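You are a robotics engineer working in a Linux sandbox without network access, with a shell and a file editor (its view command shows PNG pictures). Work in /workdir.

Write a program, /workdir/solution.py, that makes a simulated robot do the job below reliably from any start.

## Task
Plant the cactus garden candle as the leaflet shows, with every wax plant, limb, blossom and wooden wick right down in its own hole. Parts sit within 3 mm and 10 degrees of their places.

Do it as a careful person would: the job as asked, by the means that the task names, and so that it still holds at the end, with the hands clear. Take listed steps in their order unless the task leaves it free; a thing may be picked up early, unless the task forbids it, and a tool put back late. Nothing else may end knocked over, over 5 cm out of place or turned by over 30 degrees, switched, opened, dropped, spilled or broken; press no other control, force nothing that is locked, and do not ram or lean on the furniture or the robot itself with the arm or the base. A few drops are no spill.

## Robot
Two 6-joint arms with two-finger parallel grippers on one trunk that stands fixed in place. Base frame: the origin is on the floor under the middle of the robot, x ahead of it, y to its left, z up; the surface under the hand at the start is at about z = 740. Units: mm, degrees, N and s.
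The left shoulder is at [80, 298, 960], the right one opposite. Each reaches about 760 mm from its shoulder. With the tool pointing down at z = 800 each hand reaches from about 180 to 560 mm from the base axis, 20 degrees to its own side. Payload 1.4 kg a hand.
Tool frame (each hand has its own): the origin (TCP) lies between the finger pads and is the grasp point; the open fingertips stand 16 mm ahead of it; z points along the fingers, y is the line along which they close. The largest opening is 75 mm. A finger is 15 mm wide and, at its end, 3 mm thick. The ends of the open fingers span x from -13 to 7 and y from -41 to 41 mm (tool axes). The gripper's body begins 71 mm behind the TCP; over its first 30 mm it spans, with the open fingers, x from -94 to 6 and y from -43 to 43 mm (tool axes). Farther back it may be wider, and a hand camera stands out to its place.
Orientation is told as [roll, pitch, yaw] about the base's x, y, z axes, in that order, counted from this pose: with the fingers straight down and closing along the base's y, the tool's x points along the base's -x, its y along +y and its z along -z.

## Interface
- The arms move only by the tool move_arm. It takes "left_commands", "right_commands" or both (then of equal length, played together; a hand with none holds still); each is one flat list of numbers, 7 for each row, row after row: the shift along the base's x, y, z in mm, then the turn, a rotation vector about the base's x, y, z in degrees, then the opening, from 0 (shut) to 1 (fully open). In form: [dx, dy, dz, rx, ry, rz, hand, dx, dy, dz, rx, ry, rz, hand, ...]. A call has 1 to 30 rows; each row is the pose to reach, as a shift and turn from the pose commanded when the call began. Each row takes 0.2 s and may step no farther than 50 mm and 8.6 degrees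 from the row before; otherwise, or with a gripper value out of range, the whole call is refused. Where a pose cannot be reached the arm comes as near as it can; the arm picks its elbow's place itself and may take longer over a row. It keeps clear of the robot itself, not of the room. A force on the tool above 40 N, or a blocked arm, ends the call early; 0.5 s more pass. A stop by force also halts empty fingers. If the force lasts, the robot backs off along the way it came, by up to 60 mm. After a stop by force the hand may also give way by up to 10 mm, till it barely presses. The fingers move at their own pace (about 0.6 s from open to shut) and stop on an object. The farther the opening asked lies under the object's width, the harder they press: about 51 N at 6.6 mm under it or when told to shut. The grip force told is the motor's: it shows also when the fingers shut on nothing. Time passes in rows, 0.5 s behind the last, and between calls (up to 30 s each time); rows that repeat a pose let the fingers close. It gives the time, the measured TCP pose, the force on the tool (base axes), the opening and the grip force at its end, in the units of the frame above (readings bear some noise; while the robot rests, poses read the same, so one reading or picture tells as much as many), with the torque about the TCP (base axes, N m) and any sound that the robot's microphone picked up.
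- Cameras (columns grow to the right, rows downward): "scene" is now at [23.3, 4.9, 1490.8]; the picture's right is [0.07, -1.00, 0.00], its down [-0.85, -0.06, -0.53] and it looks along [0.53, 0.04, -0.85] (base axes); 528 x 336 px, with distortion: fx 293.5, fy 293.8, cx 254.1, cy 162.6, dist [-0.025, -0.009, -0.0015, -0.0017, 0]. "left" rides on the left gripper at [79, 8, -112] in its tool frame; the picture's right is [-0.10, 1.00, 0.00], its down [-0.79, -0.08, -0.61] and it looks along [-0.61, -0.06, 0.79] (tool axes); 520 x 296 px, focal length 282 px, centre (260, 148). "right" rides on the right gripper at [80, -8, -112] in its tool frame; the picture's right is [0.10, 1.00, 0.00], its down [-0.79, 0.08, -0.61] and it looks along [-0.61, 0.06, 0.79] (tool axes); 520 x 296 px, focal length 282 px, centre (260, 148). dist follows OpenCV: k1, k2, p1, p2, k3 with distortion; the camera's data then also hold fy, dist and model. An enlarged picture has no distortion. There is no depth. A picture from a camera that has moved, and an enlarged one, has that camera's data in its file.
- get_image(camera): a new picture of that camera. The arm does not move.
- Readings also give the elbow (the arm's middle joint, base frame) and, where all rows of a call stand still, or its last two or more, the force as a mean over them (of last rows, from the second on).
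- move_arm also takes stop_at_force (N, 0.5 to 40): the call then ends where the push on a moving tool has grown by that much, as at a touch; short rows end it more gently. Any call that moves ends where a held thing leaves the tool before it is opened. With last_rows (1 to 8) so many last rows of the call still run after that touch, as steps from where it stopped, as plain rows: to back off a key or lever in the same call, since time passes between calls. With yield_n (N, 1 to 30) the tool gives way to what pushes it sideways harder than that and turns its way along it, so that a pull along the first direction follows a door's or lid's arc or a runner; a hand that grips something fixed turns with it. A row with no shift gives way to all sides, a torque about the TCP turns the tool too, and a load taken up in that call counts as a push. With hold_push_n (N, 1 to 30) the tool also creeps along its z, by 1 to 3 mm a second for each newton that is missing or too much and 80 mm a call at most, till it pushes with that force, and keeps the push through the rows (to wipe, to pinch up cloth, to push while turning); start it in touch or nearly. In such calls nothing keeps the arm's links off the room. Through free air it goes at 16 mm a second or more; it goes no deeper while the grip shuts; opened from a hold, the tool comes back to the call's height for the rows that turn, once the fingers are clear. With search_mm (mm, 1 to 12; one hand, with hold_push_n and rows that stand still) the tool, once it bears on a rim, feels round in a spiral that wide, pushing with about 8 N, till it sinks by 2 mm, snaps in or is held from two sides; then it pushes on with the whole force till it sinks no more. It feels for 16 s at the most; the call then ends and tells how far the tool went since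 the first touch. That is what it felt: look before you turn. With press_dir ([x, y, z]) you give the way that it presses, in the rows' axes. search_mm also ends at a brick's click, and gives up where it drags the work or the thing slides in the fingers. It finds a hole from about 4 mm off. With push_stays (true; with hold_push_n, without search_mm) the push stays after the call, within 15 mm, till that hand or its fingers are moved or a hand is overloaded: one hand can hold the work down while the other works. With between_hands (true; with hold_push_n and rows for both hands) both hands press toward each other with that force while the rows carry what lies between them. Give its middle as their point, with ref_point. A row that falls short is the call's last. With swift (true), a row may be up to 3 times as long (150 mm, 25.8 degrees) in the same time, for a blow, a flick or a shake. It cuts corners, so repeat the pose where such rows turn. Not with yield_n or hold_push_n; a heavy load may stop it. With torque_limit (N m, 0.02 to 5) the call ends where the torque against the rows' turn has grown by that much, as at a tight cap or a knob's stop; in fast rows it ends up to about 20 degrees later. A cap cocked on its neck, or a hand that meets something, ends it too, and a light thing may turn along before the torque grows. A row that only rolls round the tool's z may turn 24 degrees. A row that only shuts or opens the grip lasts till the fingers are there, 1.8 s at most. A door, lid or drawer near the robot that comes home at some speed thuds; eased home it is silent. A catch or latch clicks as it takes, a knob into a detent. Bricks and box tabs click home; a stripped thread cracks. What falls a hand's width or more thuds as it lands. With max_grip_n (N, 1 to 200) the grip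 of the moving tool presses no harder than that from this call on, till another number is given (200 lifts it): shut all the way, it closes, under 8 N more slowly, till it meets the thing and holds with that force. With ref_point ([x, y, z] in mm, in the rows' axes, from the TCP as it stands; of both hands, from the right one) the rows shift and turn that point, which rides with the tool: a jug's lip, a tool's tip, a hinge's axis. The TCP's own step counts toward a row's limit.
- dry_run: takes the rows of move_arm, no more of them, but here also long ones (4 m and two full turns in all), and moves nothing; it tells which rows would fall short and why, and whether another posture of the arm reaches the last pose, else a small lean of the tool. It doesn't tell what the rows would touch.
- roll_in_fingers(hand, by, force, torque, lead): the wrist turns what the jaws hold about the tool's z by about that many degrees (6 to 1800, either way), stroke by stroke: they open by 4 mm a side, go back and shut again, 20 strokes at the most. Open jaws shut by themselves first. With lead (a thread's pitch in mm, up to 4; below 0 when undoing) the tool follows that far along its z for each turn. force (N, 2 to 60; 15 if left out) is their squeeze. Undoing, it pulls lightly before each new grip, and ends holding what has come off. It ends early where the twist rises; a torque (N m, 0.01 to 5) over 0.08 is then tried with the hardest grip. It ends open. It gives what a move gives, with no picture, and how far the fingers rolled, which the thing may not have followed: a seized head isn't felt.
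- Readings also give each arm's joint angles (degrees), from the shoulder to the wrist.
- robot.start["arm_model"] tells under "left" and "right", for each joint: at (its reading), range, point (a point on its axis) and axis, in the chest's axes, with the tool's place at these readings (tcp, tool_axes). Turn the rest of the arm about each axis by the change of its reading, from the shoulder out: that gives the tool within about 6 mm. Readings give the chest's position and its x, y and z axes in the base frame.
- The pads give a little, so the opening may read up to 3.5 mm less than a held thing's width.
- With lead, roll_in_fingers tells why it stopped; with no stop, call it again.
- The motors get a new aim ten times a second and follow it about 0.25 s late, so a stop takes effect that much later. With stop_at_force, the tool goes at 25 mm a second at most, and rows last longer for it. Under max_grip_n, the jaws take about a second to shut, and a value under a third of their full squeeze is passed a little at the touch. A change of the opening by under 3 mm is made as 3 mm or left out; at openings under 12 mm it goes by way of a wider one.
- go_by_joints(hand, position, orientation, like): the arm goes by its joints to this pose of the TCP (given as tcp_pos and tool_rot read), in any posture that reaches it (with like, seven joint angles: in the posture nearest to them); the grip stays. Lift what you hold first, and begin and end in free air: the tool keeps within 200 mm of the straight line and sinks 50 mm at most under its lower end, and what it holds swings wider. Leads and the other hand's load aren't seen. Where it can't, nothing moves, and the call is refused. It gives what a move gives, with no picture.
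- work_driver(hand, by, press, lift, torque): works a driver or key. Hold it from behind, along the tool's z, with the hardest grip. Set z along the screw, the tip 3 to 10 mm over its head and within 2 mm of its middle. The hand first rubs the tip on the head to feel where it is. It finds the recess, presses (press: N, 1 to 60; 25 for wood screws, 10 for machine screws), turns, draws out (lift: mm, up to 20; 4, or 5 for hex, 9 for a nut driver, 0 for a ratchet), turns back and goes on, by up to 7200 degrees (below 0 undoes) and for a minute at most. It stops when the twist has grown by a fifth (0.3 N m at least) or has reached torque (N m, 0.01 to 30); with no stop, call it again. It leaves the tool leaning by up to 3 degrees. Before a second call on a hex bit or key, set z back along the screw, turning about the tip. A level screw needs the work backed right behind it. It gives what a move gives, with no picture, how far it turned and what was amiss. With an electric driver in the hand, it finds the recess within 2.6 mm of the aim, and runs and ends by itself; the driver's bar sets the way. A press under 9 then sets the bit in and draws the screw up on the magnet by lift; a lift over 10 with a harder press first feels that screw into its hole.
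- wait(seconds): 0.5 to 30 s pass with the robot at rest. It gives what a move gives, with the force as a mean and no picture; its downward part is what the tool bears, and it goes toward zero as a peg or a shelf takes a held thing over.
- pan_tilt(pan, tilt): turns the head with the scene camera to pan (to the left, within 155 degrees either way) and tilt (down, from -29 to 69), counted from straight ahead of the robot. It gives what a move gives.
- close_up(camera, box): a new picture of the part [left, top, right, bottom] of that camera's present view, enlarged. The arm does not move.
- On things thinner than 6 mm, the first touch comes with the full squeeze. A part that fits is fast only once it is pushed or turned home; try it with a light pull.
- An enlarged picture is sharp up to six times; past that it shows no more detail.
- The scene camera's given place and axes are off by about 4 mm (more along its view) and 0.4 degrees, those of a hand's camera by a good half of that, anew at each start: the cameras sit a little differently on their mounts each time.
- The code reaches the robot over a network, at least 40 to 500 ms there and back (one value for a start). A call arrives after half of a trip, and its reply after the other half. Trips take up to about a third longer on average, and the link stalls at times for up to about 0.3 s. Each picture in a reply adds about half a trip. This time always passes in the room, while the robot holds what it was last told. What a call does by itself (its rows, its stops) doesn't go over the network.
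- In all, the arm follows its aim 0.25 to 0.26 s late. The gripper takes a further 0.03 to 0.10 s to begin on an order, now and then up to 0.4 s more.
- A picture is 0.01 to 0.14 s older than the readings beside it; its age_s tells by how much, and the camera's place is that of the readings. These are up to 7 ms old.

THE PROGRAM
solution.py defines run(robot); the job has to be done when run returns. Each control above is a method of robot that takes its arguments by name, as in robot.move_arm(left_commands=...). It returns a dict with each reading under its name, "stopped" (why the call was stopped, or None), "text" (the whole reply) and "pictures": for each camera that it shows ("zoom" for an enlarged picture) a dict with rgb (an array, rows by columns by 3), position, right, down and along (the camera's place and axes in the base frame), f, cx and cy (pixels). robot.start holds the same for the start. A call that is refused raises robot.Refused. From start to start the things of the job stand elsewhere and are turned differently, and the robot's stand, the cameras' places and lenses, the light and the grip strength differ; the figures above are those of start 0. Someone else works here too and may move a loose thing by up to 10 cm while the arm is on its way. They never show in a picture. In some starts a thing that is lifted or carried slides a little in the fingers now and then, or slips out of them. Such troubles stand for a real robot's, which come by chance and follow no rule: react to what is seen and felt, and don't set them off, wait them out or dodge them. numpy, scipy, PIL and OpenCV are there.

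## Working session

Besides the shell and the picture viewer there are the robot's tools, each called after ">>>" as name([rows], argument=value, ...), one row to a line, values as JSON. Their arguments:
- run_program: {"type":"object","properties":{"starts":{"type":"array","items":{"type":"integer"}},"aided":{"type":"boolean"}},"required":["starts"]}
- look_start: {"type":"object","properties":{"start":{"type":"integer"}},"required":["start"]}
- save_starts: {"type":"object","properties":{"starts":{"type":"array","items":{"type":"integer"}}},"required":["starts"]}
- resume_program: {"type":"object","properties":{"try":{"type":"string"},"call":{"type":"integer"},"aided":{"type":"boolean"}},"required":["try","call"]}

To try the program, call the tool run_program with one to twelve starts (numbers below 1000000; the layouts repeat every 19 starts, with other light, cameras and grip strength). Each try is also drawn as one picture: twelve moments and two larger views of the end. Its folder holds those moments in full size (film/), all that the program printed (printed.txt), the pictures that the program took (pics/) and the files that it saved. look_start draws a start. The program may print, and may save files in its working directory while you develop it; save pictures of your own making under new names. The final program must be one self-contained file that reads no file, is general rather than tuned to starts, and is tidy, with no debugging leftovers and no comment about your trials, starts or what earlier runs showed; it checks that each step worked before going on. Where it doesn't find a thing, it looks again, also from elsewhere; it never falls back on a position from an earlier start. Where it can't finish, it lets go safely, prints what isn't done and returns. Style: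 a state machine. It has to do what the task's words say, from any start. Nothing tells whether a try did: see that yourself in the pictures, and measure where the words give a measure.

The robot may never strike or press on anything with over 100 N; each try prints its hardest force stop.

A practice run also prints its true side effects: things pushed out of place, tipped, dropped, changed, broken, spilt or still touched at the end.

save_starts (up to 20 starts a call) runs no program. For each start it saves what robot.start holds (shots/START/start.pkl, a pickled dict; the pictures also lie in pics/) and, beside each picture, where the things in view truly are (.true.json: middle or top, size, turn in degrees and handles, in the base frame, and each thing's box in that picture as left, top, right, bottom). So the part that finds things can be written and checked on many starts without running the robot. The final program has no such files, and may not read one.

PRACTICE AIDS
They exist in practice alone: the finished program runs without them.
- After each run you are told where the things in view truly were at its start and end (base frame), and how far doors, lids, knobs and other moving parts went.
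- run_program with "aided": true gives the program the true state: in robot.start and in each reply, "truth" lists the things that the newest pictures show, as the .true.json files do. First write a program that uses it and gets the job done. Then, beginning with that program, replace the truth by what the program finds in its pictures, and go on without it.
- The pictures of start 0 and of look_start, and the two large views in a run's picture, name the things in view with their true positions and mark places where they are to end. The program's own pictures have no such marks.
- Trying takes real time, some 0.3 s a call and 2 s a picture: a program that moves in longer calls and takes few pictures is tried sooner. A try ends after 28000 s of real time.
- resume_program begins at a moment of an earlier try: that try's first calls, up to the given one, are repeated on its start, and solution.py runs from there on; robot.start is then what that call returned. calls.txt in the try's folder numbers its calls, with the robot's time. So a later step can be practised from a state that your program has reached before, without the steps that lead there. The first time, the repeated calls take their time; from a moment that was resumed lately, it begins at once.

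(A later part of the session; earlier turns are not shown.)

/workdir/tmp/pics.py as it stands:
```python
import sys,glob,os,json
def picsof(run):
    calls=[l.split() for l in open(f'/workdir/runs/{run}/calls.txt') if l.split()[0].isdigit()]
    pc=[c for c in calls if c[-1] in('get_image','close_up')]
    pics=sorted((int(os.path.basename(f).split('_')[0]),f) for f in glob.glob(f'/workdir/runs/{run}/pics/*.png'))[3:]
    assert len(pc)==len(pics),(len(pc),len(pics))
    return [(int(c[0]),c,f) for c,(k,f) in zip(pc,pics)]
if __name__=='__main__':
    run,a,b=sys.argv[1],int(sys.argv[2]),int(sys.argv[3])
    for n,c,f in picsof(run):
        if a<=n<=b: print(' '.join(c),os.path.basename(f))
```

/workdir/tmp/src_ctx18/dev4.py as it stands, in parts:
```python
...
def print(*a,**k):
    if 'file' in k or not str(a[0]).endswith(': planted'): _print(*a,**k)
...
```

>>> run_program(starts=[202,203,204,205,206,207], aided=false)

```text
start 202: the program ran to its end; ended at 2243 s after 1335 calls; force stops 0; side effects: none; picture: runs/077_start202/film.png
truly, at the start (base frame, mm): large barrel cactus middle [553.0, 80.0, 777.0], turned -90.0 degrees; tall cactus trunk middle [570.0, 180.0, 764.0], turned -99.0 degrees; small barrel cactus middle [553.0, 230.0, 772.0], turned -90.0 degrees; large cactus pad middle [553.0, -320.0, 785.0], turned 0.0 degrees; cactus arm middle [420.0, -279.0, 769.0], turned 172.0 degrees; cactus arm middle [482.0, -439.0, 769.0], turned 51.0 degrees; small cactus pad middle [458.0, 75.0, 774.0], turned -90.0 degrees; small cactus pad middle [458.0, 150.0, 774.0], turned -90.0 degrees; pink blossom middle [379.0, 275.0, 760.0], turned 31.0 degrees; yellow blossom middle [415.0, -220.0, 760.0], turned 127.0 degrees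; orange blossom middle [392.0, -413.0, 760.0], turned -121.0 degrees; purple rosette middle [313.0, -298.0, 763.0], turned -21.0 degrees; green rosette middle [302.0, -137.0, 762.0], turned 13.0 degrees; red rosette middle [314.0, 76.0, 763.0], turned 178.0 degrees; blue rosette middle [501.0, 270.0, 762.0], turned -154.0 degrees; white rosette middle [405.0, -104.0, 762.0], turned 88.0 degrees
truly, at the end (base frame, mm): large barrel cactus middle [539.0, -22.0, 797.0], turned -99.0 degrees; tall cactus trunk middle [543.0, -115.0, 822.0], turned -92.0 degrees; small barrel cactus middle [481.0, -100.0, 792.0], turned -118.0 degrees; large cactus pad middle [543.0, -214.0, 805.0], turned -89.0 degrees; cactus arm middle [544.0, -83.0, 836.0], turned 115.0 degrees; cactus arm middle [542.0, -147.0, 848.0], turned 94.0 degrees; small cactus pad middle [543.0, -232.0, 847.0], turned -88.0 degrees; small cactus pad middle [542.0, -196.0, 847.0], turned 91.0 degrees; pink blossom middle [539.0, -23.0, 823.0], turned 7.0 degrees; yellow blossom middle [542.0, -115.0, 872.0], turned 113.0 degrees; orange blossom middle [480.0, -100.0, 813.0], turned -43.0 degrees; purple rosette middle [479.0, -8.0, 788.0], turned -20.0 degrees; green rosette middle [479.0, -52.0, 787.0], turned 36.0 degrees; red rosette middle [479.0, -148.0, 788.0], turned -119.0 degrees; blue rosette middle [479.0, -191.0, 787.0], turned -176.0 degrees; white rosette middle [479.0, -234.0, 787.0], turned 110.0 degrees
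green large barrel: planted
green trunk: planted
lime large pad: planted
brown wick: planted
brown wick: planted
teal small barrel: planted
purple leafy rosette: planted
green plump rosette: planted
red rose: planted
blue plump rosette: planted
white pale rosette: planted
green arm: planted
green arm: planted
lime small pad: planted
lime small pad: planted
yellow blossom: planted
pink blossom: planted
orange blossom: planted

start 203: the program ran to its end; ended at 1855 s after 1411 calls; force stops 0; side effects: none; picture: runs/077_start203/film.png
truly, at the start (base frame, mm): large barrel cactus middle [544.0, 169.0, 772.0], turned -83.0 degrees; tall cactus trunk middle [646.0, 256.0, 762.0], turned 142.0 degrees; small barrel cactus middle [652.0, 370.0, 767.0], turned 66.0 degrees; large cactus pad middle [603.0, -220.0, 785.0], turned 0.0 degrees; cactus arm middle [414.0, -259.0, 757.0], turned -1.0 degrees; cactus arm middle [606.0, -251.0, 769.0], turned -80.0 degrees; small cactus pad middle [508.0, 175.0, 774.0], turned -90.0 degrees; small cactus pad middle [508.0, 250.0, 774.0], turned -90.0 degrees; pink blossom middle [461.0, 281.0, 760.0], turned 62.0 degrees; yellow blossom middle [440.0, -153.0, 760.0], turned -171.0 degrees; orange blossom middle [439.0, -314.0, 760.0], turned 93.0 degrees; purple rosette middle [486.0, -402.0, 763.0], turned 0.0 degrees; green rosette middle [378.0, -58.0, 762.0], turned 11.0 degrees; red rosette middle [459.0, 116.0, 763.0], turned 112.0 degrees; blue rosette middle [372.0, 83.0, 762.0], turned -32.0 degrees; white rosette middle [363.0, -289.0, 762.0], turned -22.0 degrees
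truly, at the end (base frame, mm): large barrel cactus middle [590.0, 78.0, 797.0], turned 107.0 degrees; tall cactus trunk middle [593.0, -15.0, 822.0], turned -89.0 degrees; small barrel cactus middle [531.0, 0.0, 792.0], turned 27.0 degrees; large cactus pad middle [593.0, -114.0, 805.0], turned -93.0 degrees; cactus arm middle [593.0, -46.0, 848.0], turned 57.0 degrees; cactus arm middle [593.0, 17.0, 836.0], turned -91.0 degrees; small cactus pad middle [592.0, -132.0, 847.0], turned -96.0 degrees; small cactus pad middle [594.0, -95.0, 847.0], turned 87.0 degrees; pink blossom middle [589.0, 78.0, 823.0], turned 44.0 degrees; yellow blossom middle [593.0, -15.0, 872.0], turned -160.0 degrees; orange blossom middle [530.0, 0.0, 813.0], turned 141.0 degrees; purple rosette middle [529.0, 92.0, 788.0], turned 29.0 degrees; green rosette middle [529.0, 48.0, 787.0], turned 30.0 degrees; red rosette middle [529.0, -48.0, 788.0], turned 97.0 degrees; blue rosette middle [529.0, -91.0, 787.0], turned -69.0 degrees; white rosette middle [529.0, -133.0, 787.0], turned 95.0 degrees
green large barrel: planted
green trunk: it has not gone into its hole
green trunk: planted
lime large pad: planted
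brown wick: planted
brown wick: planted
teal small barrel: planted
purple leafy rosette: planted
green plump rosette: planted
red rose: planted
blue plump rosette: planted
white pale rosette: planted
green arm: planted
green arm: planted
lime small pad: planted
lime small pad: planted
yellow blossom: planted
pink blossom: planted
orange blossom: planted

start 204: the program ran to its end; ended at 1691 s after 1380 calls; force stops 0; side effects: none; picture: runs/077_start204/film.png
truly, at the start (base frame, mm): large barrel cactus middle [683.0, 195.0, 771.0], turned -112.0 degrees; tall cactus trunk middle [442.0, 220.0, 764.0], turned 78.0 degrees; small barrel cactus middle [620.0, 330.0, 767.0], turned -165.0 degrees; large cactus pad middle [653.0, -220.0, 785.0], turned 0.0 degrees; cactus arm middle [598.0, -381.0, 769.0], turned 75.0 degrees; cactus arm middle [604.0, -294.0, 757.0], turned 88.0 degrees; small cactus pad middle [558.0, 175.0, 774.0], turned -90.0 degrees; small cactus pad middle [558.0, 250.0, 774.0], turned -90.0 degrees; pink blossom middle [565.0, 384.0, 751.0], turned -154.0 degrees; yellow blossom middle [532.0, -209.0, 760.0], turned 66.0 degrees; purple rosette middle [418.0, -140.0, 763.0], turned -150.0 degrees; green rosette middle [488.0, 26.0, 762.0], turned -40.0 degrees; red rosette middle [554.0, 283.0, 763.0], turned -114.0 degrees; blue rosette middle [498.0, 371.0, 762.0], turned 17.0 degrees; white rosette middle [474.0, -76.0, 762.0], turned -87.0 degrees; wooden wick middle [463.0, -295.0, 769.0], turned -90.0 degrees
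truly, at the end (base frame, mm): large barrel cactus middle [639.0, 78.0, 797.0], turned -119.0 degrees; tall cactus trunk middle [643.0, -15.0, 822.0], turned -91.0 degrees; small barrel cactus middle [582.0, 0.0, 792.0], turned 169.0 degrees; large cactus pad middle [643.0, -114.0, 805.0], turned -92.0 degrees; cactus arm middle [644.0, 17.0, 836.0], turned 47.0 degrees; cactus arm middle [643.0, -46.0, 848.0], turned 134.0 degrees; small cactus pad middle [643.0, -132.0, 847.0], turned -92.0 degrees; small cactus pad middle [643.0, -96.0, 847.0], turned 88.0 degrees; pink blossom middle [640.0, 78.0, 823.0], turned 177.0 degrees; yellow blossom middle [643.0, -15.0, 872.0], turned 75.0 degrees; orange blossom middle [581.0, 0.0, 813.0], turned -42.0 degrees; purple rosette middle [579.0, 92.0, 788.0], turned -131.0 degrees; green rosette middle [579.0, 48.0, 787.0], turned -38.0 degrees; red rosette middle [579.0, -48.0, 788.0], turned 133.0 degrees; blue rosette middle [579.0, -91.0, 787.0], turned -3.0 degrees; white rosette middle [579.0, -134.0, 787.0], turned -65.0 degrees
green large barrel: planted
green trunk: planted
lime large pad: planted
brown wick: planted
brown wick: planted
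teal small barrel: planted
purple leafy rosette: planted
green plump rosette: planted
red rose: planted
blue plump rosette: planted
white pale rosette: planted
green arm: planted
green arm: planted
lime small pad: planted
lime small pad: it has not gone into its hole
lime small pad: planted
yellow blossom: planted
pink blossom: planted
orange blossom: planted

start 205: the program ran to its end; ended at 1973 s after 1487 calls; force stops 0; side effects: none; picture: runs/077_start205/film.png
truly, at the start (base frame, mm): large barrel cactus middle [753.0, 126.0, 763.0], turned 128.0 degrees; tall cactus trunk middle [392.0, 256.0, 765.0], turned -84.0 degrees; small barrel cactus middle [603.0, 230.0, 772.0], turned -90.0 degrees; large cactus pad middle [603.0, -320.0, 785.0], turned 0.0 degrees; cactus arm middle [476.0, -365.0, 769.0], turned 63.0 degrees; cactus arm middle [616.0, -516.0, 769.0], turned 29.0 degrees; small cactus pad middle [508.0, 75.0, 774.0], turned -90.0 degrees; small cactus pad middle [508.0, 150.0, 774.0], turned -90.0 degrees; pink blossom middle [556.0, 176.0, 760.0], turned -21.0 degrees; yellow blossom middle [456.0, -277.0, 760.0], turned 135.0 degrees; orange blossom middle [548.0, -387.0, 760.0], turned 111.0 degrees; purple rosette middle [673.0, -494.0, 754.0], turned 148.0 degrees; green rosette middle [555.0, 286.0, 753.0], turned -16.0 degrees; red rosette middle [466.0, 173.0, 763.0], turned -161.0 degrees; blue rosette middle [337.0, 46.0, 753.0], turned 15.0 degrees; white rosette middle [378.0, -381.0, 762.0], turned 174.0 degrees
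truly, at the end (base frame, mm): large barrel cactus middle [589.0, -22.0, 797.0], turned -33.0 degrees; tall cactus trunk middle [593.0, -115.0, 822.0], turned -90.0 degrees; small barrel cactus middle [531.0, -100.0, 792.0], turned -121.0 degrees; large cactus pad middle [593.0, -214.0, 805.0], turned -88.0 degrees; cactus arm middle [593.0, -147.0, 848.0], turned 92.0 degrees; cactus arm middle [592.0, -83.0, 836.0], turned -16.0 degrees; small cactus pad middle [592.0, -196.0, 847.0], turned 92.0 degrees; small cactus pad middle [594.0, -232.0, 847.0], turned -87.0 degrees; pink blossom middle [589.0, -21.0, 823.0], turned -41.0 degrees; yellow blossom middle [593.0, -115.0, 872.0], turned 148.0 degrees; orange blossom middle [530.0, -100.0, 813.0], turned 163.0 degrees; purple rosette middle [529.0, -8.0, 788.0], turned 175.0 degrees; green rosette middle [529.0, -51.0, 787.0], turned -58.0 degrees; red rosette middle [529.0, -148.0, 788.0], turned 169.0 degrees; blue rosette middle [529.0, -191.0, 787.0], turned 35.0 degrees; white rosette middle [529.0, -234.0, 787.0], turned 129.0 degrees
green large barrel: it is not seen before the fingers
green large barrel: planted
green trunk: it is not seen before the fingers
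green trunk: planted
lime large pad: planted
brown wick: planted
brown wick: planted
teal small barrel: planted
purple leafy rosette: planted
green plump rosette: planted
red rose: planted
blue plump rosette: planted
white pale rosette: planted
green arm: planted
green arm: planted
lime small pad: planted
lime small pad: planted
yellow blossom: planted
pink blossom: planted
orange blossom: planted

start 206: the program ran to its end; ended at 1775 s after 1393 calls; force stops 0; side effects: none; picture: runs/077_start206/film.png
truly, at the start (base frame, mm): large barrel cactus middle [645.0, 271.0, 772.0], turned 89.0 degrees; tall cactus trunk middle [434.0, 121.0, 762.0], turned -4.0 degrees; small barrel cactus middle [660.0, 378.0, 767.0], turned 145.0 degrees; large cactus pad middle [603.0, -170.0, 785.0], turned 0.0 degrees; cactus arm middle [549.0, -288.0, 769.0], turned -101.0 degrees; cactus arm middle [574.0, -354.0, 769.0], turned 106.0 degrees; small cactus pad middle [508.0, 225.0, 774.0], turned -90.0 degrees; small cactus pad middle [508.0, 300.0, 774.0], turned -90.0 degrees; pink blossom middle [468.0, 404.0, 760.0], turned -33.0 degrees; yellow blossom middle [447.0, -221.0, 760.0], turned 107.0 degrees; orange blossom middle [475.0, -267.0, 760.0], turned -22.0 degrees; purple rosette middle [335.0, -349.0, 754.0], turned -70.0 degrees; green rosette middle [411.0, 63.0, 762.0], turned 14.0 degrees; red rosette middle [335.0, 373.0, 754.0], turned -139.0 degrees; blue rosette middle [441.0, 288.0, 760.0], turned 137.0 degrees; white rosette middle [472.0, -319.0, 762.0], turned -178.0 degrees
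truly, at the end (base frame, mm): large barrel cactus middle [588.0, 128.0, 797.0], turned 70.0 degrees; tall cactus trunk middle [593.0, 35.0, 822.0], turned -87.0 degrees; small barrel cactus middle [531.0, 50.0, 792.0], turned 103.0 degrees; large cactus pad middle [593.0, -64.0, 805.0], turned -90.0 degrees; cactus arm middle [595.0, 4.0, 848.0], turned -69.0 degrees; cactus arm middle [592.0, 67.0, 836.0], turned 96.0 degrees; small cactus pad middle [593.0, -82.0, 847.0], turned -90.0 degrees; small cactus pad middle [593.0, -46.0, 847.0], turned 90.0 degrees; pink blossom middle [588.0, 128.0, 823.0], turned -71.0 degrees; yellow blossom middle [593.0, 35.0, 872.0], turned 150.0 degrees; orange blossom middle [531.0, 50.0, 813.0], turned 8.0 degrees; purple rosette middle [528.0, 142.0, 788.0], turned 11.0 degrees; green rosette middle [529.0, 99.0, 787.0], turned 26.0 degrees; red rosette middle [529.0, 2.0, 788.0], turned -167.0 degrees; blue rosette middle [529.0, -41.0, 787.0], turned 143.0 degrees; white rosette middle [529.0, -84.0, 787.0], turned -118.0 degrees
green large barrel: planted
green trunk: planted
lime large pad: planted
brown wick: planted
brown wick: planted
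teal small barrel: planted
purple leafy rosette: planted
green plump rosette: planted
red rose: planted
blue plump rosette: planted
white pale rosette: planted
green arm: planted
green arm: planted
lime small pad: planted
lime small pad: planted
yellow blossom: planted
pink blossom: planted
orange blossom: planted

start 207: the program ran to its end; ended at 1699 s after 1349 calls; force stops 0; side effects: none; picture: runs/077_start207/film.png
truly, at the start (base frame, mm): large barrel cactus middle [541.0, 157.0, 771.0], turned 21.0 degrees; tall cactus trunk middle [553.0, 205.0, 802.0], turned 0.0 degrees; small barrel cactus middle [508.0, 260.0, 767.0], turned 130.0 degrees; large cactus pad middle [553.0, -270.0, 785.0], turned 0.0 degrees; cactus arm middle [603.0, -113.0, 769.0], turned -10.0 degrees; cactus arm middle [594.0, -305.0, 769.0], turned 12.0 degrees; small cactus pad middle [458.0, 125.0, 774.0], turned -90.0 degrees; small cactus pad middle [458.0, 200.0, 774.0], turned -90.0 degrees; pink blossom middle [418.0, 260.0, 760.0], turned -25.0 degrees; yellow blossom middle [410.0, -226.0, 760.0], turned 126.0 degrees; orange blossom middle [402.0, -328.0, 760.0], turned 176.0 degrees; purple rosette middle [341.0, -210.0, 763.0], turned 81.0 degrees; green rosette middle [457.0, 336.0, 753.0], turned 132.0 degrees; red rosette middle [287.0, 7.0, 754.0], turned 41.0 degrees; blue rosette middle [295.0, 278.0, 762.0], turned -65.0 degrees; white rosette middle [317.0, -96.0, 762.0], turned -5.0 degrees
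truly, at the end (base frame, mm): large barrel cactus middle [539.0, 28.0, 797.0], turned -174.0 degrees; tall cactus trunk middle [543.0, -65.0, 822.0], turned -89.0 degrees; small barrel cactus middle [481.0, -50.0, 792.0], turned 101.0 degrees; large cactus pad middle [543.0, -164.0, 805.0], turned -90.0 degrees; cactus arm middle [544.0, -97.0, 848.0], turned -7.0 degrees; cactus arm middle [543.0, -33.0, 836.0], turned -25.0 degrees; small cactus pad middle [543.0, -146.0, 847.0], turned 90.0 degrees; small cactus pad middle [543.0, -182.0, 847.0], turned -89.0 degrees; pink blossom middle [539.0, 28.0, 823.0], turned -31.0 degrees; yellow blossom middle [543.0, -65.0, 872.0], turned 142.0 degrees; orange blossom middle [480.0, -50.0, 813.0], turned -130.0 degrees; purple rosette middle [479.0, 42.0, 788.0], turned 102.0 degrees; green rosette middle [479.0, -2.0, 787.0], turned -177.0 degrees; red rosette middle [479.0, -97.0, 788.0], turned 11.0 degrees; blue rosette middle [479.0, -141.0, 787.0], turned -115.0 degrees; white rosette middle [479.0, -184.0, 787.0], turned -95.0 degrees
green large barrel: it is not seen before the fingers
green large barrel: planted
green trunk: planted
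lime large pad: planted
brown wick: planted
brown wick: planted
teal small barrel: planted
purple leafy rosette: planted
green plump rosette: planted
red rose: planted
blue plump rosette: planted
white pale rosette: planted
green arm: planted
green arm: it is not seen before the fingers
green arm: planted
lime small pad: planted
lime small pad: planted
yellow blossom: planted
pink blossom: planted
orange blossom: planted
```

```bash
cd /workdir && export OMP_NUM_THREADS=1 && python tmp/wicks.py '07[67]' && python -c "
import cv2; im=cv2.imread('tmp/o.png'); print(im.shape)"; cmp solution.py tmp/final_v4.py && echo same
```

```text
(1560, 1240, 3)
same
```

View /workdir/tmp/o.png

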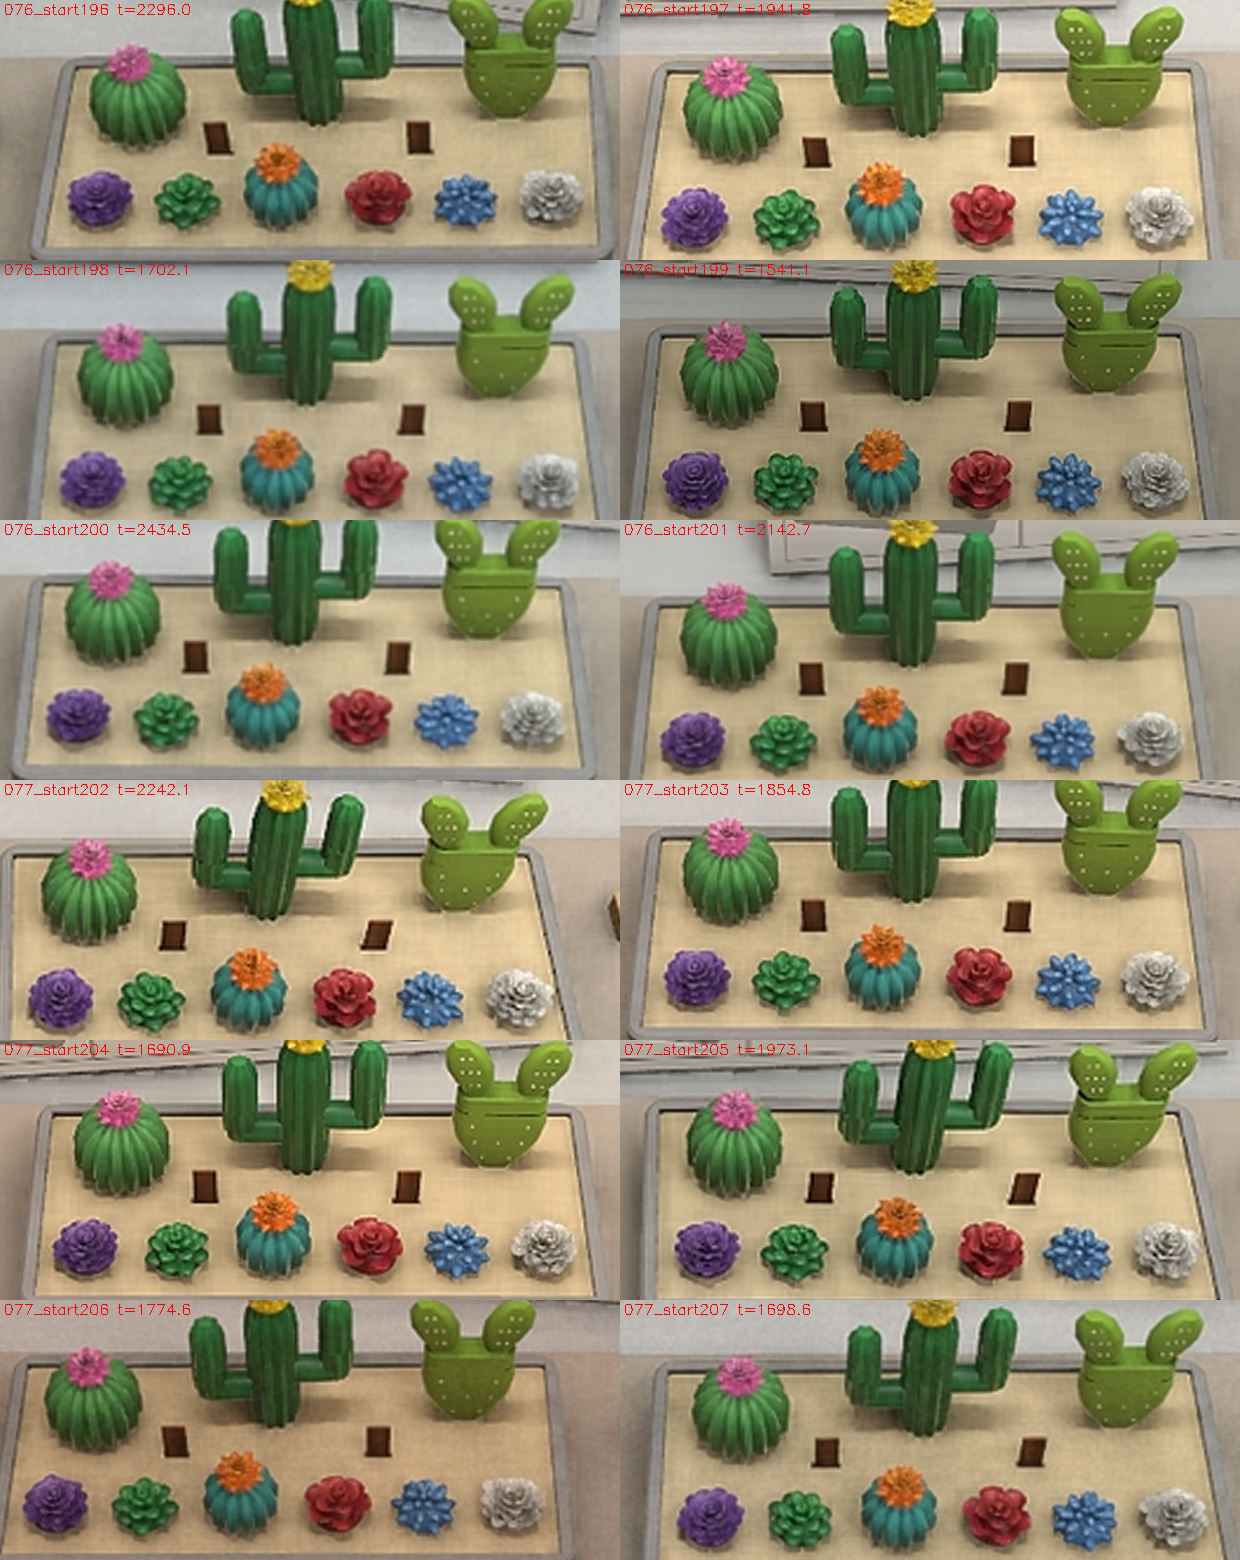

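```bash
cd /workdir && cat runs/07[67]_start*/printed.txt | grep -v ": planted" | sed 's/.*: \(it\|the\)/\1/' | cut -c1-90 | sort | uniq -c; for r in 076_start196 076_start197 077_start205 077_start207; do echo $r $(grep -n wait runs/$r/calls.txt | cut -d: -f2 | tr '\n' ';'); done
```

```text
      2 it has not gone into its hole
      7 it is not seen before the fingers
      1 the held thing left the tool; the commanded pose is now the measured one
076_start196 312 416.7 s wait;
076_start197 260 290.7 s wait;342 403.3 s wait;583 759.3 s wait;
077_start205 252 297.4 s wait;389 497.0 s wait;
077_start207 236 240.8 s wait;881 1133.7 s wait;
```

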